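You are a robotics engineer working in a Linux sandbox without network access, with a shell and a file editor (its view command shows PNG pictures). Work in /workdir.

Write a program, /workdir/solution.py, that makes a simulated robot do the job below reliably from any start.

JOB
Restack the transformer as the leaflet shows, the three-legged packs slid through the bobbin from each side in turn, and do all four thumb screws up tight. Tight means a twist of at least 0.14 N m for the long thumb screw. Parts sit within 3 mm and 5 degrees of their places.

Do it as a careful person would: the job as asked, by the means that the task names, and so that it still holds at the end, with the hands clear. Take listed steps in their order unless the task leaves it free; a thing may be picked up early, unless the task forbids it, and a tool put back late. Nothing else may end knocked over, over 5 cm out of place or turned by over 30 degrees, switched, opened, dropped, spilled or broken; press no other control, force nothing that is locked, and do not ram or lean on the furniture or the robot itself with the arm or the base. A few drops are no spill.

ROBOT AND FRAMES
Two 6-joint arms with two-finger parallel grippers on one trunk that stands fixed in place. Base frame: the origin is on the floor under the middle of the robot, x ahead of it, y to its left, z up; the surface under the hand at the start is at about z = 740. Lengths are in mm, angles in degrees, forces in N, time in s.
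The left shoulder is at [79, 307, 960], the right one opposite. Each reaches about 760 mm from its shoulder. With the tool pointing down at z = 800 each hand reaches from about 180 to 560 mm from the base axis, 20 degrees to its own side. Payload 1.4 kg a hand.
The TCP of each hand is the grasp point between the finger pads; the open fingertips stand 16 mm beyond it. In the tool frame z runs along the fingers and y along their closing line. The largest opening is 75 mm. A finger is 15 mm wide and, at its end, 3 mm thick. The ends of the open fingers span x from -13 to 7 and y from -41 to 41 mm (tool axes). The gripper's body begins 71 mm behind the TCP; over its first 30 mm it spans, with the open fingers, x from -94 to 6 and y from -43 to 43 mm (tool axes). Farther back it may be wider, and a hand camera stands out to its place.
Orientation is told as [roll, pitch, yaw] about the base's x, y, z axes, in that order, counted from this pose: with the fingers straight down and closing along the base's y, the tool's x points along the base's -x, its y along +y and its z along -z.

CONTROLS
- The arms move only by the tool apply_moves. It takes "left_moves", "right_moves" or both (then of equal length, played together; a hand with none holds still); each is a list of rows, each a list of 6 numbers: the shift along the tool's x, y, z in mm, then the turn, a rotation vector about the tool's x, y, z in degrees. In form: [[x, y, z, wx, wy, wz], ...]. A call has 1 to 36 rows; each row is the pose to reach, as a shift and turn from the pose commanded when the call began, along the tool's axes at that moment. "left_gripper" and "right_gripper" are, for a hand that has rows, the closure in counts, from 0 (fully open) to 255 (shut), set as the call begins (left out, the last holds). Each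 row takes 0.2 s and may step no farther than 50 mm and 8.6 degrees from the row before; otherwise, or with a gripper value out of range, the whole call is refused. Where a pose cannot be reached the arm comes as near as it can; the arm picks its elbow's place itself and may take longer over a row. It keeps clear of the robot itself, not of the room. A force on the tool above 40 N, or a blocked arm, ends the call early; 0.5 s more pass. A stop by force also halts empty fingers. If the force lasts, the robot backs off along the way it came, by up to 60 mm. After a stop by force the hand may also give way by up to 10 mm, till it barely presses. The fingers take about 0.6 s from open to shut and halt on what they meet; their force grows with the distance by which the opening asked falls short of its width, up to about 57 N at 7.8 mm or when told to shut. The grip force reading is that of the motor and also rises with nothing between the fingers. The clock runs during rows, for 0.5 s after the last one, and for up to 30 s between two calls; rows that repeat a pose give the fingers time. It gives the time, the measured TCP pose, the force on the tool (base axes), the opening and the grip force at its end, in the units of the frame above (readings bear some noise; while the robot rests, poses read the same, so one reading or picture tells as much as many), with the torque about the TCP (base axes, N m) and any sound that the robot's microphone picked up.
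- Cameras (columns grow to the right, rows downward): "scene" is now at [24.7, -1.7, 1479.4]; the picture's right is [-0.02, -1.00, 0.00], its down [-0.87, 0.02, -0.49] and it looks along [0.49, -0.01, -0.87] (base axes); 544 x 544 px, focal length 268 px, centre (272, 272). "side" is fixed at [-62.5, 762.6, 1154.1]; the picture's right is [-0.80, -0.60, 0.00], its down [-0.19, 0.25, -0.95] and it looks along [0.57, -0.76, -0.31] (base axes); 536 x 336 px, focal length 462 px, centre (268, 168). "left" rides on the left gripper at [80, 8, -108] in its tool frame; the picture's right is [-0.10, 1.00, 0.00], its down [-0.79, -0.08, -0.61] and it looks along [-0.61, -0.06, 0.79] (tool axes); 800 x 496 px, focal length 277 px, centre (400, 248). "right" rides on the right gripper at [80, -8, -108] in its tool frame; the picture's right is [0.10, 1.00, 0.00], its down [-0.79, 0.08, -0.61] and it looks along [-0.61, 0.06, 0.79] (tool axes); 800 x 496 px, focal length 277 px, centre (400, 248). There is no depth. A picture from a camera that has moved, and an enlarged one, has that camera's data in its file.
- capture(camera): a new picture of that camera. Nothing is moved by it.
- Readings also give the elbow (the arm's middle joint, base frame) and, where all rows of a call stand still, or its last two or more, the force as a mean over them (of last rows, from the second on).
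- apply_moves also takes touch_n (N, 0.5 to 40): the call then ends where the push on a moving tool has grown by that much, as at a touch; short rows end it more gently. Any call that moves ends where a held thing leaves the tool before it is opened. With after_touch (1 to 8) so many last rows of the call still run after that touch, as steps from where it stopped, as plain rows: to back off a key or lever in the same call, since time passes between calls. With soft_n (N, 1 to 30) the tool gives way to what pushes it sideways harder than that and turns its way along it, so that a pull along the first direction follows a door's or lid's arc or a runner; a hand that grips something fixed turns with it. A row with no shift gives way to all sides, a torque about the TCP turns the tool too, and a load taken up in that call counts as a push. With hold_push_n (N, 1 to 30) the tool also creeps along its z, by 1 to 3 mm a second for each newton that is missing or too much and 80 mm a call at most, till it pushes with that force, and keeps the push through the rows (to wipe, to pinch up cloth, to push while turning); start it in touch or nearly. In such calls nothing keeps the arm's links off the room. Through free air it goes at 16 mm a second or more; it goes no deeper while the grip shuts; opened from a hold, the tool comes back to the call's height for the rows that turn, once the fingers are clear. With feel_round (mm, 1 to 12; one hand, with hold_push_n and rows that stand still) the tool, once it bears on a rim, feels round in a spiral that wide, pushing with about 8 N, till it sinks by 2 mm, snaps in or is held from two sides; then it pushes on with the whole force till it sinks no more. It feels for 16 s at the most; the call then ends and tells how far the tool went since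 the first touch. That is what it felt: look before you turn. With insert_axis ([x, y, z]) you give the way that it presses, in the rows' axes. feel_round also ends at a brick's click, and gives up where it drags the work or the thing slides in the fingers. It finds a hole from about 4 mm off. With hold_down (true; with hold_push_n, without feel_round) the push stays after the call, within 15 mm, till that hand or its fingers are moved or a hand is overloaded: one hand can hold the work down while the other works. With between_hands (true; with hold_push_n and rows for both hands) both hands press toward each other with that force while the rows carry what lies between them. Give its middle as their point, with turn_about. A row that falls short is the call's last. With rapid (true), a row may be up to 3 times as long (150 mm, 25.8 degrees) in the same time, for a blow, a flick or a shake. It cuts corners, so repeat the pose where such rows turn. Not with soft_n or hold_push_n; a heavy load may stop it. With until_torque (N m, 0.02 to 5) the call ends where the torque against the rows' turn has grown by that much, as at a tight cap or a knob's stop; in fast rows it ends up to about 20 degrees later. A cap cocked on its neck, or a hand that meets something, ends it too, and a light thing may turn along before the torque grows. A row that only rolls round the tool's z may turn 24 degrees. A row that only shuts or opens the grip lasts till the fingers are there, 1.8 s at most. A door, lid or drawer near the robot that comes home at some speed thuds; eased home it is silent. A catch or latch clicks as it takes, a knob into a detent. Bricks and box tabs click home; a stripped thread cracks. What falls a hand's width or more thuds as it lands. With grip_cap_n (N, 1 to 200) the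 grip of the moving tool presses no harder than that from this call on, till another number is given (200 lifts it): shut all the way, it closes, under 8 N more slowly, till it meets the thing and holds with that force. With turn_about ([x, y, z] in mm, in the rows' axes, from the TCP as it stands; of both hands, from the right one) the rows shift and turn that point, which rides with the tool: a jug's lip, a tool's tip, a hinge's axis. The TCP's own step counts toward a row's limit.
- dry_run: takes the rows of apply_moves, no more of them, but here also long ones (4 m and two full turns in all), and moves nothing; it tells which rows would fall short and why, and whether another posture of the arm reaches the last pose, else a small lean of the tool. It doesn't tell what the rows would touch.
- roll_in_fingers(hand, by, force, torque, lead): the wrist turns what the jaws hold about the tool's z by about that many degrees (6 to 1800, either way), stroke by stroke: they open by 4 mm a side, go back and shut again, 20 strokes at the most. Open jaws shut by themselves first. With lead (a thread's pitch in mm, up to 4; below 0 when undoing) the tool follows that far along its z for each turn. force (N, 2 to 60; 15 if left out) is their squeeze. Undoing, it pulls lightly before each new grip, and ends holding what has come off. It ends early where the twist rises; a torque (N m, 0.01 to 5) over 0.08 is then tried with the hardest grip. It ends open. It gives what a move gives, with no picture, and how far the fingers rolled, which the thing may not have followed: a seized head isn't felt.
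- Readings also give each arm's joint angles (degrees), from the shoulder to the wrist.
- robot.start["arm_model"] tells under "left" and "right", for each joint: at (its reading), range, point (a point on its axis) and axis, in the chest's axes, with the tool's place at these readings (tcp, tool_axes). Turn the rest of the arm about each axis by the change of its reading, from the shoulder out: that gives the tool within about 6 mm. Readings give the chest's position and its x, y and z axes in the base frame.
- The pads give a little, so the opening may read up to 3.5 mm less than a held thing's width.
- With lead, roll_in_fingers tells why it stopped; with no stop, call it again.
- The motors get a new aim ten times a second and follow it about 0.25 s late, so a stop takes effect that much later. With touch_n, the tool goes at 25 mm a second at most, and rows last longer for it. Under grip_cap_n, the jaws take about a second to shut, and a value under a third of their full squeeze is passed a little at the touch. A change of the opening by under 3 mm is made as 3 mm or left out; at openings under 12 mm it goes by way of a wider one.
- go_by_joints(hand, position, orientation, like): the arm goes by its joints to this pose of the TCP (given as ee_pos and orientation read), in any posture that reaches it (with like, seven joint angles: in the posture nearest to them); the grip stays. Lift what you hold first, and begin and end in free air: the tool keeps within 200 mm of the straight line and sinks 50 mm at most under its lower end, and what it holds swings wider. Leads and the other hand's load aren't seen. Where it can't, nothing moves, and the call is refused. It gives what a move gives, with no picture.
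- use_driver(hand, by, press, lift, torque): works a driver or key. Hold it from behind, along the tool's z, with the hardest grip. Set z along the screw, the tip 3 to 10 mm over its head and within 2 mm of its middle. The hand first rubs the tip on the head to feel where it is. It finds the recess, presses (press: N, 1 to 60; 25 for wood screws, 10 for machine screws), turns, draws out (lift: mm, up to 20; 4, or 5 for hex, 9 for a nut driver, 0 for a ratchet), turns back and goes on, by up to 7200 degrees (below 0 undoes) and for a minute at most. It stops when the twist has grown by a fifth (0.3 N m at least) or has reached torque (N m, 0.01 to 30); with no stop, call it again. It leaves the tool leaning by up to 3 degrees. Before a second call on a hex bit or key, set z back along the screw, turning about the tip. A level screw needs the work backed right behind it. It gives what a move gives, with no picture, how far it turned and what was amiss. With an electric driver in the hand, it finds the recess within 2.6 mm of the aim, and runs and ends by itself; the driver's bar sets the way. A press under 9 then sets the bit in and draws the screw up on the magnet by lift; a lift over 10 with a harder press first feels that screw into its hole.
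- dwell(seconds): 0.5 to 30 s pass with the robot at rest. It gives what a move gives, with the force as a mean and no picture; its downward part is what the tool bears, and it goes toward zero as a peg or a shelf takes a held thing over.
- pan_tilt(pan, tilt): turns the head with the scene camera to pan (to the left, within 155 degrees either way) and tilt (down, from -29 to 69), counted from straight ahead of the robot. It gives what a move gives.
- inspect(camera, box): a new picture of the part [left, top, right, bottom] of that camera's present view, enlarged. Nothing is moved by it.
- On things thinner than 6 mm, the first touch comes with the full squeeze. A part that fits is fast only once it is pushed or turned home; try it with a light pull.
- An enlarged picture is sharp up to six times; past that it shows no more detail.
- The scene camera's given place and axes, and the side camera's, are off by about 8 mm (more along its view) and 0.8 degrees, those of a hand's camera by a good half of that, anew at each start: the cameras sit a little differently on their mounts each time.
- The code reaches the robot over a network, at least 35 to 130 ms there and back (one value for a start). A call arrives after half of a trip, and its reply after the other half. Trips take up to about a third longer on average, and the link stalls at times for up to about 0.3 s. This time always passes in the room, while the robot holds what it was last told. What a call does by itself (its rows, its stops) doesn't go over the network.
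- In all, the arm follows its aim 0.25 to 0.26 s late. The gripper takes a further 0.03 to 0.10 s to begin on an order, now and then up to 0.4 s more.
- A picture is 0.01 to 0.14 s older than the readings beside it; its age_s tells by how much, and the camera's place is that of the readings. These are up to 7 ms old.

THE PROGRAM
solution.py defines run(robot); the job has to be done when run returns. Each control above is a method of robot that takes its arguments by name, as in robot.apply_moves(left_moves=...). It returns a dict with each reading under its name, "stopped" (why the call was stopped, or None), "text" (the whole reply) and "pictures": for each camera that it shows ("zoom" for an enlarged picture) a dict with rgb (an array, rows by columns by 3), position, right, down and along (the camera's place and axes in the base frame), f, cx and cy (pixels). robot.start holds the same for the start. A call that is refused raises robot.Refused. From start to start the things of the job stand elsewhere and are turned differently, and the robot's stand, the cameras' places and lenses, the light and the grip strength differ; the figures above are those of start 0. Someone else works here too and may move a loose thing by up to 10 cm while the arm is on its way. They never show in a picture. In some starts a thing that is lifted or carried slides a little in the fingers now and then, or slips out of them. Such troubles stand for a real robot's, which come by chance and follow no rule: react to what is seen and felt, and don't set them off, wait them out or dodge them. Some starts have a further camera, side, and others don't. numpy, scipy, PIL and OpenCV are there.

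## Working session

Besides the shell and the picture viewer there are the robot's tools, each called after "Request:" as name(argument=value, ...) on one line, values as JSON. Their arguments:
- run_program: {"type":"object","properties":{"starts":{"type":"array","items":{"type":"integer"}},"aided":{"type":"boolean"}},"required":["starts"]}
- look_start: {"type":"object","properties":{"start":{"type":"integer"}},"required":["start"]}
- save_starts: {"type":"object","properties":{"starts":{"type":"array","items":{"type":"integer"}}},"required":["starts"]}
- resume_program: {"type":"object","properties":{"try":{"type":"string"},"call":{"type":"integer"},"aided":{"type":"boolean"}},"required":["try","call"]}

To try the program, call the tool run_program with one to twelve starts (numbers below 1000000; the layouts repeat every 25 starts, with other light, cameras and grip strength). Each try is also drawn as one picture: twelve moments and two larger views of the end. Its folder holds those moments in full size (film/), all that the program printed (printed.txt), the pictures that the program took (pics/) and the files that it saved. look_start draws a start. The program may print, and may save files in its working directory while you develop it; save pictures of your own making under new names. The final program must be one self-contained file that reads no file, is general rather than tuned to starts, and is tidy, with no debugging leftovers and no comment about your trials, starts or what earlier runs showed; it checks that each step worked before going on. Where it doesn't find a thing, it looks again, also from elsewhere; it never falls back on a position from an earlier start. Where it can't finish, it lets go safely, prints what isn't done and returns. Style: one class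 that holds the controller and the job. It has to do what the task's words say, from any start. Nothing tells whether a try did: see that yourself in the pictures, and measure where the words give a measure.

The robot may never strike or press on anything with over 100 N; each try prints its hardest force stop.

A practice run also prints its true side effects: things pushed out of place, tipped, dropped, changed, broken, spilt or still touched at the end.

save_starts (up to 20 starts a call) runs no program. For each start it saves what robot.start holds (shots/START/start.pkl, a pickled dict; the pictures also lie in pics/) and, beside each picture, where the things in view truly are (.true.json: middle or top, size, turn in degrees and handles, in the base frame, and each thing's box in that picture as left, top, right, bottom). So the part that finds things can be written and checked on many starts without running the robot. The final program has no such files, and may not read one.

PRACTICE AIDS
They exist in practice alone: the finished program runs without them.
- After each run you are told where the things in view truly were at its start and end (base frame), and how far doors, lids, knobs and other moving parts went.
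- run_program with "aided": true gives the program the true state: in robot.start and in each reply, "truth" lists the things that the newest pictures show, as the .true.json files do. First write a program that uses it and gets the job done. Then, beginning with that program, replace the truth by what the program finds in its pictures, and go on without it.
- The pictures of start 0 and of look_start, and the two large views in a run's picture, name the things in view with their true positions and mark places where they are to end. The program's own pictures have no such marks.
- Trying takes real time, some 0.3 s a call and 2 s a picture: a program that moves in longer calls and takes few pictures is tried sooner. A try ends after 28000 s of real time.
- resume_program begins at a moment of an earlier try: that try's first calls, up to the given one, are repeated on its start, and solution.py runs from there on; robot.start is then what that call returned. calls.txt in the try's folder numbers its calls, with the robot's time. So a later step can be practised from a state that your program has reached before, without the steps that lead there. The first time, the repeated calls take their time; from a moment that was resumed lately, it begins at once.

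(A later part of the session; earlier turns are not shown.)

```bash
cd /workdir && cat src/kin.py src/job.py
```

```text
from functools import lru_cache

import numpy as np
import cv2
from scipy.spatial import ConvexHull
from scipy.spatial.transform import Rotation as Rot

DOWN = np.diag([-1.0, 1.0, -1.0])
SIDE, OTHER = {"left": 1.0, "right": -1.0}, {"left": "right", "right": "left"}
TABLE_HEIGHT = 740.0
LIMITS = np.array([[-140, 140], [-88, 118], [14, 175], [-88, 88], [2, 178], [-118, 118]], float)


def turn(axis, degrees):
    """Rotation matrix about "x", "y", "z" or a vector."""
    v = np.eye(3)["xyz".index(axis)] if isinstance(axis, str) else unit(axis)
    return cv2.Rodrigues(v * np.radians(degrees))[0]


def unit(v):
    v = np.asarray(v, float)
    return v / np.linalg.norm(v)


def bearing(v):
    return np.degrees(np.arctan2(v[1], v[0]))


def pose(R=None, p=(0, 0, 0)):
    T = np.eye(4)
    if R is not None:
        T[:3, :3] = R
    T[:3, 3] = p
    return T


def inv(T):
    return pose(T[:3, :3].T, -T[:3, :3].T @ T[:3, 3])


def rotvec(R):
    return Rot.from_matrix(R[..., :3, :3]).as_rotvec(degrees=True)


def from_rotvec(w):
    return cv2.Rodrigues(np.radians(np.asarray(w, float)))[0]


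def joint_turns(axis, degrees):
    c, s = np.cos(np.radians(degrees)), np.sin(np.radians(degrees))
    i, j = (axis + 1) % 3, (axis + 2) % 3
    R = np.zeros(np.shape(degrees) + (3, 3))
    R[..., axis, axis], R[..., i, i], R[..., j, j], R[..., j, i], R[..., i, j] = 1, c, c, s, -s
    return R


def forward(hand, q, links=False):
    """Tool poses for joint angles (both arms counted as the right one is), or the joints' places."""
    q = np.moveaxis(np.asarray(q, float), -1, 0)
    R = joint_turns(2, q[0])
    shoulder = np.array([60.0, 300.0 * SIDE[hand], 960.0]) + R @ [20, 0, 0]
    elbow = shoulder + R @ joint_turns(1, q[1]) @ [0, 0, 264]
    forearm = elbow + R @ joint_turns(1, q[1] + q[2] - 90) @ [245, 0, 60]
    R = R @ joint_turns(1, q[1] + q[2] + q[3] - 180)
    wrist = forearm + R @ [0, 0, -74]
    if links:
        return np.array([shoulder, elbow, forearm, wrist])
    R = R @ joint_turns(0, 90 - q[4]) @ joint_turns(2, -q[5]) @ DOWN
    T = np.zeros(R.shape[:-2] + (4, 4))
    T[..., :3, :3], T[..., :3, 3], T[..., 3, 3] = R, wrist + R @ [44, 0, 166.3], 1
    return T


def inverse(hand, T):
    """Joint angles for tool poses; beyond reach the elbow angle falls under its limit."""
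    R = T[..., :3, :3]
    w = T[..., :3, 3] - R @ [44, 0, 166.3] - [60, 300 * SIDE[hand], 960]
    q0 = np.degrees(np.arctan2(w[..., 1], w[..., 0]))
    M = joint_turns(2, -q0) @ R @ DOWN
    side = np.arcsin(np.clip(M[..., 1, 2], -1, 1))
    pitch = np.arctan2(M[..., 0, 2], M[..., 2, 2])
    roll = np.arctan2(-M[..., 1, 0], M[..., 1, 1])
    r, z = np.hypot(w[..., 0], w[..., 1]) + 74 * np.sin(pitch) - 20, w[..., 2] + 74 * np.cos(pitch)
    fore = np.hypot(245, 60)
    c = (r * r + z * z - 264 ** 2 - fore ** 2) / (2 * 264 * fore)
    bend = np.arccos(np.clip(c, -1, 1))
    q1 = np.degrees(np.arctan2(r, z) - np.arctan2(fore * np.sin(bend), 264 + fore * np.cos(bend)))
    q2 = np.degrees(bend + np.arctan2(60, 245)) - 100 * np.maximum(c - 1, 0)
    return np.stack([q0, q1, q2, np.degrees(pitch) + 180 - q1 - q2, 90 + np.degrees(side), np.degrees(roll)], -1)


def reserve(q):
    """Degrees left to the nearest joint limit; a nearly straight elbow counts as near."""
    return np.minimum(np.minimum(q - LIMITS[:, 0], LIMITS[:, 1] - q).min(-1), (q[..., 2] - 24) / 2)


def strain(q):
    return 4 * np.exp(-reserve(q) / 8)


def read_pose(reply, hand):
    R = Rot.from_euler("xyz", reply[hand + "_orientation"], degrees=True).as_matrix() @ DOWN
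    return pose(R, reply[hand + "_ee_pos"])


def tool(yaw, pitch=0.0, roll=0.0, p=(0, 0, 0)):
    """A tool pose; a pitch under zero leans the wrist toward the hand camera's side."""
    return pose(turn("z", yaw) @ turn("y", pitch) @ turn("x", roll) @ DOWN, p)


def shifted(T, d):
    T = np.array(T)
    T[..., :3, 3] += d
    return T


def lifted(T, dz):
    return shifted(T, [0, 0, dz])


def between(A, B, share):
    return pose(from_rotvec(share * rotvec(B[:3, :3] @ A[:3, :3].T)) @ A[:3, :3], A[:3, 3] + share * (B[:3, 3] - A[:3, 3]))


ERROR_SPREAD = np.r_[12, 12, 3, 0.1, 0.1, 0.7, np.tile(np.r_[0.8, 1.2, 1.2, 2.5, 2.5, 2.5, 4, 4, 6, 0.6, 0.6, 0.6, 0.6, 0.6, 0.6, 0.6], 2)]
JOINT_PLAY = np.array([0.1, 0.05, 0.05, 0.1, 0.12, 0.25])
BACKLASH, LAG = 0.17, np.array([0.25, 0.27, 0.15, 0.44, 0.55, 0.53])
SLACK_LIMIT = np.array([0.5, 0.8, 1.4, 1.4, 1.2, 1.2])


class Restacker:
    """The controller of the two arms, and the job of restacking the transformer."""

    def __init__(self, robot):
        self.robot, self.reply = robot, robot.start
        pictures = robot.start["pictures"]
        self.command = {h: read_pose(self.reply, h) for h in SIDE}
        self.in_step = {h: False for h in SIDE}
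        self.mounts = {h: inv(self.command[h]) @ camera_pose(pictures[h]) for h in SIDE}
        self.lenses = {c: make_view(pictures[c], ORIGIN) for c in ("left", "right", "scene")}
        self.scene_pose = ORIGIN
        self.foot_guess = pose(None, [460, 30, TABLE_HEIGHT - TABLE_Z])
        self.errors = np.zeros(len(ERROR_SPREAD))
        self.sightings = {h: [] for h in SIDE}
        self.finger_fits = {}
        self.fix = {h: ORIGIN for h in SIDE}
        self.slack = {h: np.zeros(6) for h in SIDE}
        self.play = {h: 0.0 for h in SIDE}
        self.things, self.rails, self.held = [], [], None

    # ------------------------------------------------------------ where the hands truly are
    def own_errors(self, hand, errors=None):
        """Joint offsets (6), the camera mount's error (6) and the sag of the joints that bear weight (4)."""
        errors = self.errors if errors is None else errors
        return errors[6:22] if hand == "left" else errors[22:38]

    def foot_pose(self, errors=None):
        return twisted(self.foot_guess, (self.errors if errors is None else errors)[:6])

    def mount(self, hand, errors=None):
        return twisted(self.mounts[hand], self.own_errors(hand, errors)[6:12])

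    def joint_errors(self, hand, q, errors=None):
        own, a = self.own_errors(hand, errors), np.radians(q)
        forearm, wrist = a[..., 1] + a[..., 2] - 0.24, a[..., 1] + a[..., 2] + a[..., 3]
        load = np.stack([np.sin(a[..., 1]) - 0.7, np.sin(forearm) - 0.9, np.sin(wrist), np.cos(a[..., 4])], -1)
        offsets = np.zeros(np.shape(q)) + own[:6]
        offsets[..., 1:5] += own[12:16] * load
        return offsets

    def modelled(self, hand, q, errors=None):
        """The tool's pose in the work's frame at these joint readings."""
        return inv(self.foot_pose(errors)) @ forward(hand, q + self.joint_errors(hand, q, errors))

    def joints(self, hand):
        """The joint readings, the first with its gear's play taken up."""
        return inverse(hand, read_pose(self.reply, hand)) + [self.play[hand], 0, 0, 0, 0, 0]

    def tool_pose(self, hand):
        return self.fix[hand] @ self.modelled(hand, self.joints(hand))

    def joints_for(self, hand, T):
        q = inverse(hand, self.foot_pose() @ inv(self.fix[hand]) @ T)
        return q - self.joint_errors(hand, q)

    def opening(self, hand):
        return self.reply[hand + "_opening"]

    def calibrate(self):
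        """Solves for the arms' and cameras' errors from all sightings of the foot and of the fingers."""
        def misses(errors):
            out = [errors / ERROR_SPREAD]
            for hand, seen in self.sightings.items():
                if seen:
                    T = self.modelled(hand, np.array([s["q"] for s in seen]), errors) @ self.mount(hand, errors)
                    T = T @ np.array([s["foot"] for s in seen])
                    out.append(np.einsum("nij,nj->ni", np.array([s["weight"] for s in seen]), np.c_[T[:, :3, 3], rotvec(T)]).ravel())
                if hand in self.finger_fits:
                    tool_in_camera, weight = self.finger_fits[hand]
                    out.append(weight @ twist(self.mount(hand, errors) @ tool_in_camera, ORIGIN))
            return np.concatenate(out)

        for step in range(3):
            r = misses(self.errors)
            J = np.array([misses(self.errors + 1e-3 * e) - r for e in np.eye(len(self.errors))]).T / 1e-3
            w = np.ones(len(r)) if step == 0 else 1 / np.sqrt(1 + (r / 2) ** 2)
            w[:len(self.errors)] = 1
            self.errors = self.errors - np.linalg.solve(J.T @ (J * w[:, None]), J.T @ (w * r))
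        self.fix = {h: ORIGIN for h in SIDE}

    def add_sighting(self, hand, view, fit):
        q = self.joints(hand)
        T = self.modelled(hand, q + np.vstack([np.zeros(6), np.diag(JOINT_PLAY)]))
        T = T[1:] @ inv(T[0])
        play = np.c_[T[:, :3, 3], rotvec(T)]
        spread = np.linalg.inv(fit["info"]) + play.T @ play + np.diag([0.15, 0.15, 0.15, 0.05, 0.05, 0.05]) ** 2
        self.sightings[hand].append({"q": q, "foot": inv(view["T"]) @ fit["T"], "weight": np.linalg.cholesky(np.linalg.inv(spread)).T})
        self.calibrate()

    # ------------------------------------------------------------ motion
    def send(self, hand, angles, **options):
        """Plays rows of joint commands; tells whether all of them were played."""
        commands, link, speed = [self.command[hand]], self.joints(hand)[0], 0.0
        for q in np.clip(angles, LIMITS[:, 0] + 2, LIMITS[:, 1]):
            start, end = commands[-1], forward(hand, q)
            d = twist(end, start)
            n = int(max(np.linalg.norm(d[:3]) / 49, np.linalg.norm(d[3:]) / 8.55)) + 1
            commands += [between(start, end, k / n) for k in range(1, n + 1)]
            moved = np.clip(link, q[0] - LAG[0], q[0] + LAG[0]) - link
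            link, speed = link + moved, moved if abs(moved) > 0.01 else speed
        link += 2 * BACKLASH * np.sign(speed) * np.clip(2 * abs(speed) - 0.8, 0, 1)
        for i in range(1, len(commands), 36):
            back = inv(self.command[hand])
            rows = [[float(v) for v in twist(back @ T, ORIGIN)] for T in commands[i:i + 36]]
            self.reply = self.robot.apply_moves(**{hand + "_moves": rows}, **options)
            self.command[hand] = commands[i:i + 36][-1]
            if self.reply["stopped"] or "out of reach" in self.reply["text"]:
                log('STOP', self.reply["stopped"], self.reply["text"][-200:])  #D
                self.command[hand], self.in_step[hand], self.play[hand] = read_pose(self.reply, hand), False, 0.0
                return False
        self.play[hand] = float(np.clip(link - inverse(hand, read_pose(self.reply, hand))[0], -BACKLASH, BACKLASH))
        return True

    def follow(self, hand, path, **options):
        """Leads the joints through the readings, each commanded ahead by as much as friction holds it back."""
        if (path[-1] < LIMITS[:, 0] + 2).any() or (path[-1] > LIMITS[:, 1]).any():
            raise RuntimeError("a pose is out of the %s arm's reach" % hand)
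        angles, q = [], self.joints(hand)
        lead = np.clip(inverse(hand, self.command[hand]) - self.slack[hand] - q, -LAG, LAG)
        for goal in path:
            lead, q = np.clip(lead + 10 * (goal - q), -LAG, LAG), goal
            angles.append(q + lead + self.slack[hand])
        return self.send(hand, angles, **options)

    def glide(self, hand, *poses, step=12.0, **options):
        """Moves the tool through the poses on straight lines."""
        path = [self.tool_pose(hand)]
        for end in poses:
            start = path[-1]
            d = twist(end, start)
            n = int(max(np.linalg.norm(d[:3]) / step, np.linalg.norm(d[3:]) / 8)) + 1
            path += [between(start, end, k / n) for k in range(1, n + 1)]
        if not self.follow(hand, self.joints_for(hand, np.array(path[1:])), **options):
            raise RuntimeError("the %s arm was stopped: %s" % (hand, self.reply["stopped"]))

    def resume_step(self, hand):
        """Gives the arm an absolute command, so that the commanded pose is known again."""
        if not self.in_step[hand]:
            T = read_pose(self.reply, hand)
            try:
                self.reply = self.robot.go_by_joints(hand=hand, position=self.reply[hand + "_ee_pos"],
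                                                     orientation=self.reply[hand + "_orientation"])
            except self.robot.Refused:
                log('REFUSED resume')  #D
                return
            self.command[hand], self.in_step[hand] = T, True

    def swing(self, hand, *joint_goals):
        """Moves the joints evenly through the given readings."""
        path = [self.joints(hand)]
        for goal in joint_goals:
            T = forward(hand, np.linspace(path[-1], goal, 21))
            shift = np.linalg.norm(np.diff(T[:, :3, 3], axis=0), axis=1).max()
            angle = np.linalg.norm(rotvec(T[1:] @ np.linalg.inv(T[:-1])), axis=1).max()
            n = int(20 * max(shift / (30 if self.holds(hand) else 45), angle / 8.2)) + 1
            path += list(np.linspace(path[-1], goal, n + 1)[1:])
        self.slack[hand] = np.zeros(6)
        if not self.follow(hand, path[1:] + path[-1:]):
            raise RuntimeError("the %s arm was stopped: %s" % (hand, self.reply["stopped"]))

    def miss(self, hand, T, marks):
        """How far, along each axis, the tool's marks are at the most from where T puts them."""
        return np.abs(move(T, marks) - move(self.tool_pose(hand), marks)).max(0)

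    def learn(self, hand, T):
        """Corrects the later commands by the miss of a move to T; a small miss is mostly chance."""
        size = np.linalg.norm(twist(T, self.tool_pose(hand))) ** 2
        change = 0.8 * size / (size + 0.6) * (self.joints_for(hand, T) - self.joints(hand))
        self.slack[hand] = np.clip(self.slack[hand] + change, -SLACK_LIMIT, SLACK_LIMIT)

    def approach(self, hand, T, run_up, tolerance, marks=FINGER_MARKS, tries=4):
        """Comes to a pose from one side, anew till the tool's marks rest within the tolerance; tells whether they do."""
        start = shifted(T, run_up)
        for attempt in range(tries):
            self.glide(hand, start, start, between(start, T, 0.4), between(start, T, 0.75), T)
            trace(self, hand, T, attempt)  #D
            self.learn(hand, T)
            if (self.miss(hand, T, marks) < tolerance).all():
                return True
        return False

    def jaws(self, hand, opening, rows=None, **options):
        """Opens or shuts the fingers, the joints commanded to where they rest."""
        counts = int(round(np.clip(255 * (1 - opening / 75), 0, 255)))
        rows = rows or 1 + int(abs(opening - self.opening(hand)) / 25)
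        self.send(hand, [self.joints(hand) + self.slack[hand]] * rows, **{hand + "_gripper": counts}, **options)
        return self.opening(hand)

    # ------------------------------------------------------------ room to move
    def holds(self, hand):
        return self.held is not None and self.held["hand"] == hand

    def hand_items(self, hand, T=None):
        """The hand's shape and that of its load, with their poses."""
< truncated lines 325-349 >
...arm_points(hand, self.joints_for(hand, T)), world, 45 + far) - 45
        return min(clearance(body, T, world, far), arm)

    def route(self, hand, goal, margin):
        """Joint goals that lead to the goal's readings over all obstacles."""
        world, body = self.surroundings(hand), bulk(self.hand_items(hand, ORIGIN))
        ends = [self.joints(hand), goal]
        poses = [self.fix[hand] @ self.modelled(hand, q) for q in ends]
        needs = [min(margin, clearance(body, T, world, margin) - 1.5) for T in poses]
        best = None
        for height, inward in ((-99, 0), (50, 0), (80, 0), (110, 0), (140, 30), (180, 60), (220, 120)):
            path = list(ends)
            for k, T in enumerate(poses):
                if T[2, 3] < height - 10:
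                    back = unit(np.r_[move(inv(self.foot_pose()), [60, 300 * SIDE[hand], 0])[:2] - T[:2, 3], 0])
                    via = self.joints_for(hand, shifted(T, inward * back + [0, 0, height - T[2, 3]]))
                    path.insert(len(path) - 1, np.clip(via, LIMITS[:, 0] + [4, 4, 20, 4, 4, 4], LIMITS[:, 1] - 4))
            steps = np.vstack([np.linspace(a, b, int(np.abs(b - a).max() / 4 + np.abs(b - a)[:3].max() / 2) + 2) for a, b in zip(path, path[1:])])
            worst = margin
            for q, T in zip(steps, self.fix[hand] @ self.modelled(hand, steps)):
                need = min([margin] + [n + 0.15 * np.linalg.norm(twist(T, end)) for n, end in zip(needs, poses)])
                worst = min(worst, clearance(body, T, world, margin) - need, gap(self.arm_points(hand, q), world, 60) - 45)
                if best and worst < best[0]:
                    break
            if best is None or worst > best[0]:
                best = worst, path[1:]
            if worst >= 0:
                break
        if best[0] < -0.7 * margin:
            raise RuntimeError("no free way for the %s hand" % hand)
        return best[1]

    def travel(self, hand, T, margin=15.0):
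        self.resume_step(hand)
        if np.linalg.norm(twist(T, self.tool_pose(hand))) > 90:
            self.fix[hand] = ORIGIN
        self.swing(hand, *self.route(hand, self.joints_for(hand, T), margin))
        trace(self, hand, T, -1)  #D

    def park(self, hand):
        rest = inv(self.foot_pose()) @ tool(20 * SIDE[hand], 0, 0, [250, 520 * SIDE[hand], 1000])
        if np.linalg.norm(twist(rest, self.tool_pose(hand))) > 40:
            self.travel(hand, rest, 25)

    # ------------------------------------------------------------ looking
    def cover(self, camera):
        """The solids of the hands that may stand in a camera's way."""
        return [s for hand in SIDE for model, T in self.hand_items(hand)[:1]
                for s in moved_solids(T, model["solids"][:9] if hand == camera else model["solids"])]

    def eye(self, camera):
        return self.scene_pose if camera == "scene" else self.tool_pose(camera) @ self.mount(camera)

    def picture(self, camera, points, margin=8.0):
        """A view of the camera, enlarged to hold the points and margin mm round them."""
        lens = dict(self.lenses[camera], T=self.eye(camera))
        full = np.array(lens["rgb"].shape[1::-1])
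        uv, depth = project(lens, points)
        pad = margin * lens["f"] / max(depth.mean(), 50)
        low, high = np.clip(uv.min(0) - pad, 0, full), np.clip(uv.max(0) + pad, 0, full)
        size = full * np.clip(((high - low) / full).max(), 1 / 6, 1)
        corner = np.clip((low + high - size) / 2, 0, full - size)
        reply = self.robot.inspect(camera=camera, box=[int(v) for v in np.r_[corner, corner + size]])
        return make_view(reply["pictures"]["zoom"], lens["T"], self.cover(camera))

    def overview(self):
        """Enlarged tiles of the scene camera over the whole board, joined into one view."""
        uv = project(dict(self.lenses["scene"], T=self.scene_pose), [(x, y, BOARD_Z) for x in (-205, 215) for y in (-490, 490)])[0]
        low, high = np.clip(uv.min(0), 0, 544), np.clip(uv.max(0), 0, 544)
        counts = np.ceil((high - low) / 105).astype(int)
        size = int(((high - low) / counts).max())
        left, top = np.clip((low + high - counts * size) / 2, 0, 544 - counts * size).astype(int).tolist()
        tiles = [[self.robot.inspect(camera="scene", box=[u, v, u + size, v + size])["pictures"]["zoom"]
                  for u in range(left, left + counts[0] * size, size)] for v in range(top, top + counts[1] * size, size)]
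        whole = dict(tiles[0][0], rgb=np.vstack([np.hstack([tile["rgb"] for tile in row]) for row in tiles]))
        return make_view(whole, self.scene_pose, self.cover("scene"))

    def viewpoints(self, hand, target, distances, heights=(35, 50, 65, 80)):
        """Reachable tool poses from which the hand's camera looks at the target past its fingers."""
        poses = []
        for height in heights:
            for heading in range(0, 360, 20):
                towards = turn("z", heading) @ turn("y", height)
                for spin in (0, 45, -45, 90, -90):
                    R = towards @ turn("x", spin) @ turn("y", -76) @ DOWN
                    poses += [pose(R, target - d * towards[:, 0] - R @ self.mount(hand)[:3, 3]) for d in distances]
        poses = np.array(poses)
        q = self.joints_for(hand, poses)
        return poses[reserve(q) > 6], q[reserve(q) > 6]

    def viewpoint(self, hand, points, cost, distances=(190, 240), blockers=(), margin=20.0, heights=(35, 50, 65, 80)):
        """The cheapest free pose for a look at the points; cost takes the sight line's direction and the joint angles."""
        target = points.mean(0)
        world, body = self.surroundings(hand), bulk(self.hand_items(hand, ORIGIN))
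        poses, q = self.viewpoints(hand, target, distances, heights)
        eyes = (poses @ self.mount(hand))[:, :3, 3]
        costs = np.array([cost(unit(target - eye), angles) for eye, angles in zip(eyes, q)])
        best, choice = np.inf, None
        for i in np.argsort(costs):
            if costs[i] >= best:
                break
            total = costs[i] + 8 * hidden(points, eyes[i], in_line(blockers, eyes[i], target, 50)).mean()
            if total < best and self.room_at(hand, body, poses[i], world, margin) > margin - 0.01:
                best, choice = total, poses[i]
        return choice

    def part_solids(self, *without):
        return [s for model, T in self.items(*without) for s in moved_solids(T, model["solids"])]

    def known_solids(self, without=None):
        return FOOT["solids"] + FIXTURE["solids"][1:] + self.part_solids(without)

    def fit_foot(self, view, radius):
        """Where the foot shows in the view, at most radius mm from where it should."""
        view = crop(view, ORIGIN[:3, 3], 130, self.part_solids())
        spread = np.array([0.5, 0.5, 0.5, 0.12, 0.12, 0.15]) * radius
        guesses = [ORIGIN]
        if radius > 12:
            guesses = [pose(turn("z", yaw), step * unit(view["T"][:3, 3])) for yaw in (-6, -3, 0, 3, 6) for step in (-12, 0, 12)]
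        starts = search(FOOT, guesses, view, radius, grain=1.0 if radius > 12 else 0.6, keep=3 if radius > 12 else 1)
        reaches = (3, 2, 1.5, 1, 0.6, 0.4, 0.3) if radius > 5 else (1.5, 1, 0.6, 0.4, 0.3)
        fits = [refine(FOOT, T, [view], spread, ORIGIN, reaches) for T in starts + ([ORIGIN] if radius < 12 else [])]
        return max(fits, key=lambda fit: fit["match"], default={"match": 0.0, "T": ORIGIN})

    def anchor(self, hand, view, T):
        """Corrects the hand's pose, and the view's, by the pose T at which the work was seen."""
        self.fix[hand] = inv(T) @ self.fix[hand]
        view["T"], view["cover"] = self.eye(hand), self.cover(hand)

    def find_foot(self):
        """Finds the foot with the scene camera, which sets the work's frame."""
        for pan, tilt in ((0, 58), (12, 52), (-12, 64)):
            self.reply = self.robot.pan_tilt(pan=pan, tilt=tilt)
            picture = self.robot.capture(camera="scene")["pictures"]["scene"]
            camera = camera_pose(picture)
            whole = make_view(picture, camera)
            for uv in blobs(whole, "blue", 110, self.foot_guess[:3, 3])[:4]:
                place = on_level(whole, uv, TABLE_HEIGHT - TABLE_Z + PLATE_Z) - [0, 0, PLATE_Z]
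                self.scene_pose = inv(pose(None, place)) @ camera
                view = dict(self.picture("scene", FOOT["points"], 45), cover=[])
                starts = search(FOOT, [pose(turn("z", yaw)) for yaw in range(-12, 13, 4)], view, 35, grain=1.0)
                fit = max((refine(FOOT, T, [view], (20, 20, 20, 0.6, 0.6, 2), None, (3, 2, 1.5, 1, 0.6, 0.4)) for T in starts),
                          key=lambda item: item["match"], default={"match": 0.0})
                log('foot', place, fit["match"])  #D
                if fit["match"] > 0.55:
                    self.scene_pose = inv(fit["T"]) @ self.scene_pose
                    middle = project(whole, place + fit["T"][:3, 3])[0]
                    self.foot_guess = pose(turn("z", rotvec(fit["T"])[2]), on_level(whole, middle, place[2]))
                    return
        raise RuntimeError("the transformer's foot was not found")

    def survey(self):
        """Looks over the whole board with the scene camera, the arms out of the way."""
        for hand in SIDE:
            self.park(hand)
        view = self.overview()
        fixture = joined([(FOOT, ORIGIN), (FIXTURE, ORIGIN)])
        fit = refine(fixture, ORIGIN, [dict(view, cover=view["cover"] + self.part_solids(), cache={})], (2, 2, 4, 0.6, 0.6, 0.6), None, (5, 3, 2, 1.2, 0.8))
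        log('survey', fit["match"], twist(fit["T"], ORIGIN))  #D
        if fit["match"] > 0.4:
            view["T"] = self.scene_pose = inv(fit["T"]) @ self.scene_pose
        self.notice(view, 6, KINDS)

    def refit(self, thing, view, radius, spread=(6, 6, 3, 5, 5, 8), level=True):
        """The part's fit near its known pose."""
        T = thing["T"]
        guesses = [pose(turn("z", yaw) @ T[:3, :3], T[:3, 3]) for yaw in ((-7, 0, 7) if radius > 6 else (0,))]
        return fit_part(thing["kind"], guesses, crop(view, T[:3, 3], 75 + radius, self.known_solids(thing)), radius, spread, level, keep=2)

    def in_view(self, thing, view):
        """The share of the part that the view should show."""
        points = move(thing["T"], thing["kind"]["points"][::4])
        uv, depth = project(view, points)
        inside = (depth > 20) & (uv > 0).all(1) & (uv < view["rgb"].shape[1::-1]).all(1)
        blockers = in_line(view["cover"] + self.known_solids(thing), view["T"][:3, 3], thing["T"][:3, 3], 65)
        return float((inside & ~hidden(points, view["T"][:3, 3], blockers)).mean())

    def notice(self, view, radius, kinds):
        """Brings the list of loose parts up to date with a view."""
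        for thing in [t for t in self.things if not t["placed"] and t is not self.held]:
            share = self.in_view(thing, view)
            if share > 0.45:
                fit = self.refit(thing, view, radius)
                log('  refit', thing["kind"]["name"], round(share, 2), round(fit["score"], 2), twist(fit.get("T", thing["T"]), thing["T"]))  #D
                if fit["score"] > LIKELY + 0.08:
                    thing["T"] = right_way_up(thing["kind"], fit["T"])
                elif share > 0.75:
                    self.things = [t for t in self.things if t is not thing]
        for kind in kinds:
            missing = kind["count"] - sum(t["kind"] is kind for t in self.things)
            for fit in find_parts(kind, view, self.known_solids() + ROOM["solids"][1:], missing) if missing > 0 else []:
                log('  found', kind["name"], round(fit["score"], 2), twist(fit["T"], ORIGIN))  #D
                self.things.append({"kind": kind, "T": right_way_up(kind, fit["T"]), "placed": False})
        keep(self, view, 'notice')  #D

    def calibrate_fingers(self, hand):
        """Finds the fingers in their own camera's pictures, at two openings."""
        T, known = ORIGIN, np.diag(1 / np.array([6, 6, 8, 0.7, 0.7, 0.7]) ** 2)
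        for opening in (40, 75):
            outline = finger_outline(self.jaws(hand, opening, 4))
            view = self.picture(hand, move(self.tool_pose(hand), outline["points"]), 14)
            view["T"], view["cover"] = self.mount(hand), []
            starts = [T]
            if opening < 75:
                starts = search(outline, [pose(None, step * unit(view["T"][:3, 3])) for step in (-10, -5, 0, 5, 10)], view, 14, keep=4)
            fit = max((refine(outline, start, [view], known, T, (2.5, 1.6, 1, 0.6, 0.4, 0.3)) for start in starts), key=lambda item: item["match"])
            log(hand, 'fingers', round(fit["match"], 2), twist(fit["T"], ORIGIN))  #D
            if fit["match"] < 0.45:
                return
            T, known = fit["T"], fit["info"]
        spread = np.linalg.inv(known) + np.diag([0.1, 0.1, 0.1, 0.2, 0.1, 0.1]) ** 2
        self.finger_fits[hand] = inv(self.mount(hand)) @ T, np.linalg.cholesky(np.linalg.inv(spread)).T
        self.calibrate()

    def calibrate_arm(self, hand):
        """Looks at the foot from several postures, each as unlike the earlier ones as can be."""
        tried, frame = [], np.array([(x, y, 0.0) for x in (-30, 0, 30) for y in (-25, 0, 25)])

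        def cost(direction, q):
            if not tried:
                return np.abs(q[3:] - [45, 90, 0]).sum() / 40 + abs(direction[2] + 0.85)
            strain = np.maximum(np.abs(q[3:] - [50, 90, 0]) - [45, 40, 100], 0).sum()
            return (strain - min(np.linalg.norm((q - other) * [2, 2, 1, 1, 1.3, 0.5]) for other in tried)) / 25

        while len(self.sightings[hand]) < 5 and len(tried) < 9:
            first = len(self.sightings[hand]) < 2
            T = self.viewpoint(hand, frame, cost, (240,) if first else (200,), self.part_solids(), 45 if first else 25, (50, 65, 80))
            if T is None:
                break
            self.travel(hand, T, 40 if first else 25)
            tried.append(self.joints(hand))
            if hand not in self.finger_fits:
                self.calibrate_fingers(hand)
            view = self.picture(hand, FOOT["points"], 30 if first else 10)
            fit = self.fit_foot(view, 35 if first else 14)
            log(hand, 'sight', round(fit["match"], 2), twist(fit["T"], ORIGIN), tried[-1].round())  #D
            if fit["match"] > 0.55:
                self.add_sighting(hand, view, fit)
        if len(self.sightings[hand]) < 3:
            raise RuntimeError("the %s hand's camera doesn't find the foot" % hand)
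        self.park(hand)

    def set_up(self):
        for hand in SIDE:
            self.park(hand)
        self.find_foot()
        self.survey()
        self.rails = [(t["kind"]["rails"], pose(turn("z", bearing(t["T"][:3, 0])), (*t["T"][:2, 3], BOARD_Z + 11)))
                      for t in self.things if t["kind"]["rails"]]
        for hand in SIDE:
            self.calibrate_arm(hand)
```

```bash
cd /workdir && sed -n 192,226p src/job.py && cat src/job2.py
```

```text
    def holds(self, hand):
        return self.held is not None and self.held["hand"] == hand

    def hand_items(self, hand, T=None):
        """The hand's shape and that of its load, with their poses."""
        T = self.tool_pose(hand) if T is None else T
        load = [(self.held["kind"], T @ self.held["grip"])] if self.holds(hand) else []
        return [(hand_shape(round(self.opening(hand))), T)] + load

    def arm_points(self, hand, q):
        links = move(inv(self.foot_pose()), forward(hand, q, links=True))
        return np.vstack([np.linspace(a, b, 6) for a, b in zip(links[1:], links[2:])])

    def pose_of(self, thing):
        return self.tool_pose(thing["hand"]) @ thing["grip"] if thing is self.held else thing["T"]

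    def items(self, *without):
        return [(t["kind"], self.pose_of(t)) for t in self.things if not any(t is other for other in without)]

    def surroundings(self, hand=None, without=None):
        """All that a hand must keep off, the other arm too if the hand is named; the floors count a little lower than they are."""
        items = [(model, lifted(ORIGIN, -1.0)) for model in (ROOM, FIXTURE)] + [(FOOT, ORIGIN)] + self.rails + self.items(without, self.held)
        if hand:
            other = OTHER[hand]
            items += self.hand_items(other) + [(LINK, pose(None, p)) for p in self.arm_points(other, self.joints(other))]
        return bulk(items)

    def room_at(self, hand, body, T, world, far=15.0):
        """The clearance of the hand and the arm with the tool at T."""
        arm = gap(self.arm_points(hand, self.joints_for(hand, T)), world, 45 + far) - 45
        return min(clearance(body, T, world, far), arm)

    def route(self, hand, goal, margin):
        """Joint goals that lead to the goal's readings over all obstacles."""
        world, body = self.surroundings(hand), bulk(self.hand_items(hand, ORIGIN))

    # ------------------------------------------------------------ planning a grip
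    def plan(self, thing, T, step, hands=tuple(SIDE), near=None):
        """The cheapest way to take the part from T to one of the step's poses, or None."""
        picks, widths, costs = grip_options(thing["kind"], T)
        goals, world, options = step["poses"], self.surroundings(without=thing), []
        if near is not None:
            costs = costs + [np.linalg.norm(twist(P, near)) / 25 for P in picks]
        for hand in hands if len(picks) else ():
            q = self.joints_for(hand, picks)
            able = np.flatnonzero(np.minimum(reserve(q), reserve(self.joints_for(hand, shifted(picks, 40 * way_out(picks)))) + 3) > 4)
            places = goals[:, None] @ (inv(T) @ picks[able])[None]
            at_goal, at_entry = self.joints_for(hand, places), self.joints_for(hand, shifted(places, step["entry"] + [0, 0, 10]))
            total = (costs + strain(q))[able] + strain(at_goal) + step["costs"][:, None] - 0.7 * places[..., :3, 0] @ step["outward"]
            total += 0.6 * (1 + places[..., 2, 2]) + np.abs(at_goal[..., 4] - 90) / 60 - SIDE[hand] * T[1, 3] / 800
            for g, i in np.argwhere(np.minimum(reserve(at_goal), reserve(at_entry)) > 4):
                options.append((total[g, i], hand, able[i], g))

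        @lru_cache(maxsize=None)
        def at_pick(hand, i):
            rooms = []
            for spare in (12, 6):
                opening = min(int(widths[i]) + spare, 75)
                room = min(self.room_at(hand, hand_bulk(opening), shifted(picks[i], d * way_out(picks[i])), world, 6) for d in (0, 14, 34))
                rooms.append((0.4 * (6 - room) + (12 - spare) / 6 if room > 1.2 else np.inf, opening))
            return min(rooms)

        best = None
        for cost, hand, i, g in sorted(options, key=lambda option: option[0]):
            if best and cost >= best["cost"]:
                break
            cost += at_pick(hand, i)[0]
            if cost < (best["cost"] if best else np.inf):
                room = self.room_to_place(hand, goals[g] @ inv(T) @ picks[i], widths[i], step, world)
                if room > 1.0 and (not best or cost + 0.4 * (6 - room) < best["cost"]):
                    best = {"cost": cost + 0.4 * (6 - room), "hand": hand, "pick": picks[i], "opening": at_pick(hand, i)[1],
                            "width": widths[i], "goal": goals[g]}
        return best

    def room_to_place(self, hand, T, width, step, world):
        room = self.room_at(hand, hand_bulk(min(int(width) + 7, 75)), T, world, 6)
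        for opening, pose_ in ((int(width), T), (int(width), shifted(T, step["entry"])), (min(int(width) + 7, 75), shifted(T, 20 * way_out(T)))):
            if room > 0:
                room = min(room, self.room_at(hand, hand_bulk(opening), pose_, world, 6))
        return room

    # ------------------------------------------------------------ taking a part
    def look_at(self, hand, thing, radius):
        """Measures a lying part, and its neighbours, with the hand's camera; tells whether it is there."""
        kind = thing["kind"]
        view = self.picture(hand, move(thing["T"], kind["points"]), 12 + 2 * radius)
        if radius > 5:
            fit = refine(joined([(FOOT, ORIGIN), (FIXTURE, ORIGIN)]), ORIGIN, [dict(view, cover=view["cover"] + self.part_solids(), cache={})],
                         (2.5, 2.5, 2.5, 0.15, 0.15, 0.15), None, (4, 3, 2, 1.2, 0.8))
            log('  fixture', round(fit["match"], 2), fit["count"], twist(fit["T"], ORIGIN))  #D
            if fit["match"] > 0.5:
                self.anchor(hand, view, fit["T"])
        fit = self.refit(thing, view, radius, (5, 5, 5, 6, 6, 8))
        log('  look', kind["name"], round(fit["score"], 2), fit["count"], twist(fit.get("T", thing["T"]), thing["T"]))  #D
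        if fit["score"] < LIKELY + 0.1:
            keep(self, view, 'lost')  #D
            return False
        height = height_over_floor(kind, fit["T"])
        height -= RAIL_HEIGHT if kind["rails"] and height > RAIL_HEIGHT / 2 else 0
        height = height if height < 5 else 0.0
        self.anchor(hand, view, lifted(ORIGIN, height))
        thing["T"] = right_way_up(kind, lifted(fit["T"], -height))
        for other in self.things if radius > 5 else ():
            if other is not thing and not other["placed"] and self.in_view(other, view) > 0.6:
                fit = self.refit(other, view, 6)
                if fit["score"] > SURE:
                    other["T"] = right_way_up(other["kind"], fit["T"])
        keep(self, view, 'look')  #D
        return True

    def pick(self, thing, step, plan):
        """Takes the part, looking again on the way down; gives the plan as carried out, or None."""
        hand = plan["hand"]
        self.park(OTHER[hand])
        self.travel(hand, shifted(plan["pick"], 42 * way_out(plan["pick"])))
        self.jaws(hand, plan["opening"])
        for height, radius in ((42, 12), (16, 4)):
            if radius < 5:
                self.approach(hand, shifted(plan["pick"], height * way_out(plan["pick"])), 8 * way_out(plan["pick"]), 2.5, tries=2)
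            if not self.look_at(hand, thing, radius):
                self.withdraw(hand)
                self.look_for(hand, thing)
                return None
            earlier, plan = plan, self.plan(thing, thing["T"], step, (hand,), plan["pick"])
            if plan is None or np.linalg.norm(twist(plan["pick"], earlier["pick"])) > (25 if radius > 5 else 12):
                self.withdraw(hand)
                return None
            if plan["opening"] != earlier["opening"]:
                self.jaws(hand, plan["opening"])
        self.approach(hand, plan["pick"], 7 * way_out(plan["pick"]), (1.3, 1.3, 0.8), FINGER_MARKS[:2] * [1, 0.4, 1])
        log('  at pick', twist(self.tool_pose(hand), plan["pick"]))  #D
        grip = inv(plan["pick"]) @ thing["T"]
        grip[[0, 2], 3] = (inv(self.tool_pose(hand)) @ thing["T"])[[0, 2], 3]
        self.jaws(hand, 0, 7, grip_cap_n=thing["kind"]["force"])
        log('  gripped', self.opening(hand), self.reply[hand + "_grip_force"])  #D
        if not self.has_width(hand, plan["width"]):
            self.jaws(hand, plan["opening"], 3)
            self.withdraw(hand)
            return None
        thing.update(hand=hand, grip=grip, width=plan["width"], match=0.0)
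        self.held = thing
        self.glide(hand, shifted(plan["pick"], 35 * way_out(plan["pick"])), step=8)
        self.measure_grip([self.picture(hand, move(self.pose_of(thing), thing["kind"]["points"]), 12)])
        return plan

    def has_width(self, hand, width):
        return max(width - 4, 0.25) < self.opening(hand) < width + 2.5

    def withdraw(self, hand, height=35):
        self.resume_step(hand)
        T = self.tool_pose(hand)
        self.glide(hand, shifted(T, height * way_out(T)), step=10)

    def look_for(self, hand, thing):
        """Forgets a part that is not where it was, and looks round for it."""
        self.things = [t for t in self.things if t is not thing]
        self.notice(self.picture(hand, thing["T"][None, :3, 3], 130), 8, [thing["kind"]])

    def measure_grip(self, views):
        """Fits the held part in the views, also if it has slid in the fingers."""
        thing, kind = self.held, self.held["kind"]
        hand, T = thing["hand"], self.pose_of(thing)
        P = self.tool_pose(hand)
        views = [crop(view, T[:3, 3], 90, self.known_solids(thing)) for view in views]
        axes = np.kron(np.eye(2), P[:3, :3].T)
        loose = axes.T @ np.diag(1 / np.array([4, 1, 4, 2, 8, 2]) ** 2) @ axes
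        fit = refine(kind, T, views, 16 * loose, None, (1.0, 0.6, 0.4, 0.3))
        if fit["match"] < 0.9 * thing["match"] or not thing["match"]:
            pivots = [P @ pose(None, PAD) @ pose(turn("y", angle)) @ pose(None, -PAD) @ thing["grip"] for angle in range(-18, 19, 6)]
            for start in [T] + search(kind, pivots, views[0], 9):
                wide = refine(kind, start, views, loose, None, (2.5, 1.6, 1.0, 0.6, 0.4, 0.3))
                if wide["match"] > fit["match"] + (0.04 if thing["match"] else -0.02):
                    fit = wide
        log('  grip', round(fit["match"], 2), fit["count"], twist(inv(P) @ fit["T"], thing["grip"]))  #D
        if fit["match"] > 0.4:
            thing["grip"], thing["match"] = inv(P) @ fit["T"], fit["match"]

    # ------------------------------------------------------------ putting a part in its place
    def sight_work(self, hand, radius):
        """Pictures of the work, by which the hand's pose and its grip are corrected."""
        points = np.vstack([FOOT["points"]] + [move(self.pose_of(t), t["kind"]["points"]) for t in self.things if t["placed"] or t is self.held])
        view = self.picture(hand, points, 2 + radius)
        fit = self.fit_foot(view, radius)
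        if fit["match"] < 0.45:
            fit = self.fit_foot(view, 14)
        log('  work', round(fit["match"], 2), fit.get("count"), twist(fit["T"], ORIGIN))  #D
        if fit["match"] < 0.45:
            keep(self, view, 'nofoot')  #D
            raise RuntimeError("the foot doesn't show in the %s hand's picture" % hand)
        self.anchor(hand, view, fit["T"])
        views = [view]
        if self.holds(hand):
            second = self.scene_view() if self.held["kind"] is SCREW or DEBUG_SCENE else None
            self.measure_grip(views + ([second] if self.held["kind"] is SCREW else []))
            if second: keep(self, second, 'scene')  #D
        keep(self, view, 'work')  #D
        return view

    def scene_view(self):
        """The scene camera's picture of the work, its pose corrected by the foot."""
        view = self.picture("scene", np.array([(0, 0, 20.0)]))
        fit = refine(FOOT, ORIGIN, [crop(view, ORIGIN[:3, 3], 130, self.part_solids())], (2, 2, 0.1, 0.02, 0.02, 0.7), None, (3, 2, 1.2, 0.8, 0.6))
        log('  scene', round(fit["match"], 2), fit["count"], twist(fit["T"], ORIGIN))  #D
        if fit["match"] > 0.45:
            view["T"] = self.scene_pose = inv(fit["T"]) @ self.scene_pose
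        return view

    def measure_placed(self, thing, view, spread=1.0):
        """Measures where a part lies on its level in the stack."""
        view = crop(view, thing["T"][:3, 3], 80, self.known_solids(thing))
        spread = (spread, spread, 0.01, 0.01, 0.01, 1.5 * spread)
        starts = [shifted(thing["T"], (x, y, 0)) for x, y in ((0, 0), (1.2, 0), (-1.2, 0), (0, 1.5), (0, -1.5))]
        fit = max((refine(thing["kind"], T, [view], spread, thing["T"], (1, 0.6, 0.4, 0.3)) for T in starts), key=lambda item: item["match"])
        log('  placed', thing["kind"]["name"], round(fit["match"], 2), fit["count"], twist(fit["T"], thing["goal"])[[0, 1, 5]])  #D
        if fit["match"] > 0.4:
            thing["T"] = fit["T"]

    def is_at(self, goal, tolerance):
        """Whether the held part rests within the tolerance of a pose."""
        thing = self.held
        miss = self.miss(thing["hand"], goal @ inv(thing["grip"]), move(thing["grip"], thing["kind"]["marks"]))
        log('  at', twist(self.pose_of(thing), goal), miss, truths(self.pose_of(thing)[:3, 3], 4))  #D
        return bool((miss < tolerance).all())

    def bring(self, goal, run_up, tolerance, tries=4):
        """Brings the held part to a pose by the readings."""
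        thing = self.held
        return self.approach(thing["hand"], goal @ inv(thing["grip"]), run_up, tolerance, move(thing["grip"], thing["kind"]["marks"]), tries)

    def steer(self, goal, run_up, tolerance, rounds=4):
        """Brings the held part to a pose, checked by pictures; tells whether it rests there."""
        for _ in range(rounds):
            self.bring(goal, run_up, tolerance)
            self.sight_work(self.held["hand"], 3)
            if self.is_at(goal, tolerance):
                return True
        return False

    def carry(self, *goals, **options):
        self.glide(self.held["hand"], *[goal @ inv(self.held["grip"]) for goal in goals], **options)

    def seat_bobbin(self, goal, entry):
        """Lowers the bobbin into the frame; from the frame's rim it is lifted and aimed anew."""
        for _ in range(6):
            self.steer(shifted(goal, entry), (0, 0, 4), (0.55, 0.55, 1.2), 3)
            self.carry(lifted(goal, 6), step=2.5)
            if self.pose_of(self.held)[2, 3] < goal[2, 3] + 8:
                self.carry(lifted(goal, 0.8), step=2.5)
                self.sight_work(self.held["hand"], 3)
                if self.is_at(goal, 2.5):
                    return
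        raise RuntimeError("the bobbin doesn't go into the frame")

    def enter_bobbin(self, goal, outward):
        """Feeds the first millimetres of a three-legged pack into the bobbin; tells whether they went in."""
        hand, bobbin = self.held["hand"], next(t for t in self.things if t["kind"] is BOBBIN)
        for _ in range(4):
            in_line_with = pose(turn("z", rotvec(bobbin["T"] @ inv(bobbin["goal"]))[2] / 2), (*bobbin["T"][:2, 3], 0)) @ goal
            mouth = shifted(in_line_with, 35 * outward)
            self.bring(mouth, 5 * outward + [0, 0, 0.5], (0.45, 1.0, 0.7))
            self.measure_placed(bobbin, self.sight_work(hand, 3), 0.5)
            if self.is_at(mouth, (0.55, 1.3, 0.8)):
                break
        self.carry(shifted(in_line_with, 28.5 * outward), step=2)
        self.sight_work(hand, 3)
        return self.is_at(shifted(in_line_with, 28.5 * outward), (1.5, 1.6, 1.5))

    def slide_in(self, goal, outward):
        """Slides a three-legged pack through the bobbin, clear of the layer below, in short moves."""
        hand, level = self.held["hand"], lifted(goal, 1.2)
        if not any(self.enter_bobbin(level, outward) for _ in range(6)):
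            raise RuntimeError("a three-legged pack doesn't enter the bobbin")
        for depth in (20, 12, 4):
            station = shifted(level, depth * outward)
            self.carry(station, step=2.5)
            if not self.is_at(station, (2.5, 3, 2.5)):
                raise RuntimeError("a three-legged pack sticks in the bobbin")
            self.learn(hand, station @ inv(self.held["grip"]))
        self.sight_work(hand, 3)
        self.steer(lifted(goal, 0.9), 3.5 * outward, (0.55, 0.55, 0.9))

    def feed_screw(self, goal, entry):
        """Lowers a screw's tip into its hole; from the hole's rim it is lifted and aimed anew."""
        hand = self.held["hand"]
        for _ in range(5):
            self.steer(shifted(goal, entry), (0, 0, 4), (0.7, 0.7, 1.2), 3)
            for height in (13, 6.5, 0):
                station = lifted(goal, height)
                self.carry(station, step=2)
                if height > 10:
                    self.sight_work(hand, 3)
                if not self.is_at(station, (2.5, 2.5, 2.2)):
                    break
                self.learn(hand, station @ inv(self.held["grip"]))
            if self.pose_of(self.held)[2, 3] < goal[2, 3] + 9:
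                return
        raise RuntimeError("a screw doesn't go into its hole")

    def let_go(self):
        thing = self.held
        thing["T"] = self.pose_of(thing)
        self.held = None
        self.jaws(thing["hand"], thing["width"] + 8, 3)

    def place(self, step, plan):
        thing, hand, goal, outward = self.held, plan["hand"], plan["goal"], step["outward"]
        entry = shifted(goal, step["entry"])
        self.travel(hand, shifted(entry, 5 * outward + [0, 0, 18]) @ inv(thing["grip"]), 12)
        self.sight_work(hand, 8)
        self.steer(shifted(entry, 3 * outward + [0, 0, 3]), 4 * outward + [0, 0, 3], 1.5, 1)
        if thing["kind"] is BOBBIN:
            self.seat_bobbin(goal, step["entry"])
        elif thing["kind"] is E_PACK:
            self.slide_in(goal, outward)
        elif thing["kind"] is SCREW:
            self.feed_screw(goal, step["entry"])
        else:
            self.steer(lifted(goal, 1.0), 3 * outward + [0, 0, 2.5], (0.5, 1.3 if thing["kind"] is I_PACK else 0.45, 0.9), 3)
        self.let_go()
        thing.update(placed=True, goal=goal, T=pose(turn("z", rotvec(thing["T"] @ inv(goal))[2]) @ goal[:3, :3], (*thing["T"][:2, 3], goal[2, 3])))
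        self.withdraw(hand, 25)
        view = self.sight_work(hand, 4)
        if thing["kind"] is SCREW:
            self.measure_screw(thing, view, (57, 78))
        else:
            self.measure_placed(thing, view)
        log('  TRUTH', truths([0, 0, 22], 44))  #D

    def do_step(self, step):
        for _ in range(6):
            loose = [t for t in self.things if t["kind"] is step["kind"] and not t["placed"]]
            plans = [(self.plan(t, t["T"], step), t) for t in loose]
            plan, thing = min([p for p in plans if p[0]], key=lambda p: p[0]["cost"])
            log('STEP', step["kind"]["name"], plan["hand"], round(plan["cost"], 1), twist(thing["T"], ORIGIN), self.joints_for(plan["hand"], plan["pick"]).round(), self.joints_for(plan["hand"], plan["goal"] @ inv(thing["T"]) @ plan["pick"]).round())  #D
            plan = self.pick(thing, step, plan)
            if plan:
                self.things = [t for t in self.things if t is not thing] + [thing]
                self.place(step, plan)
                return
```

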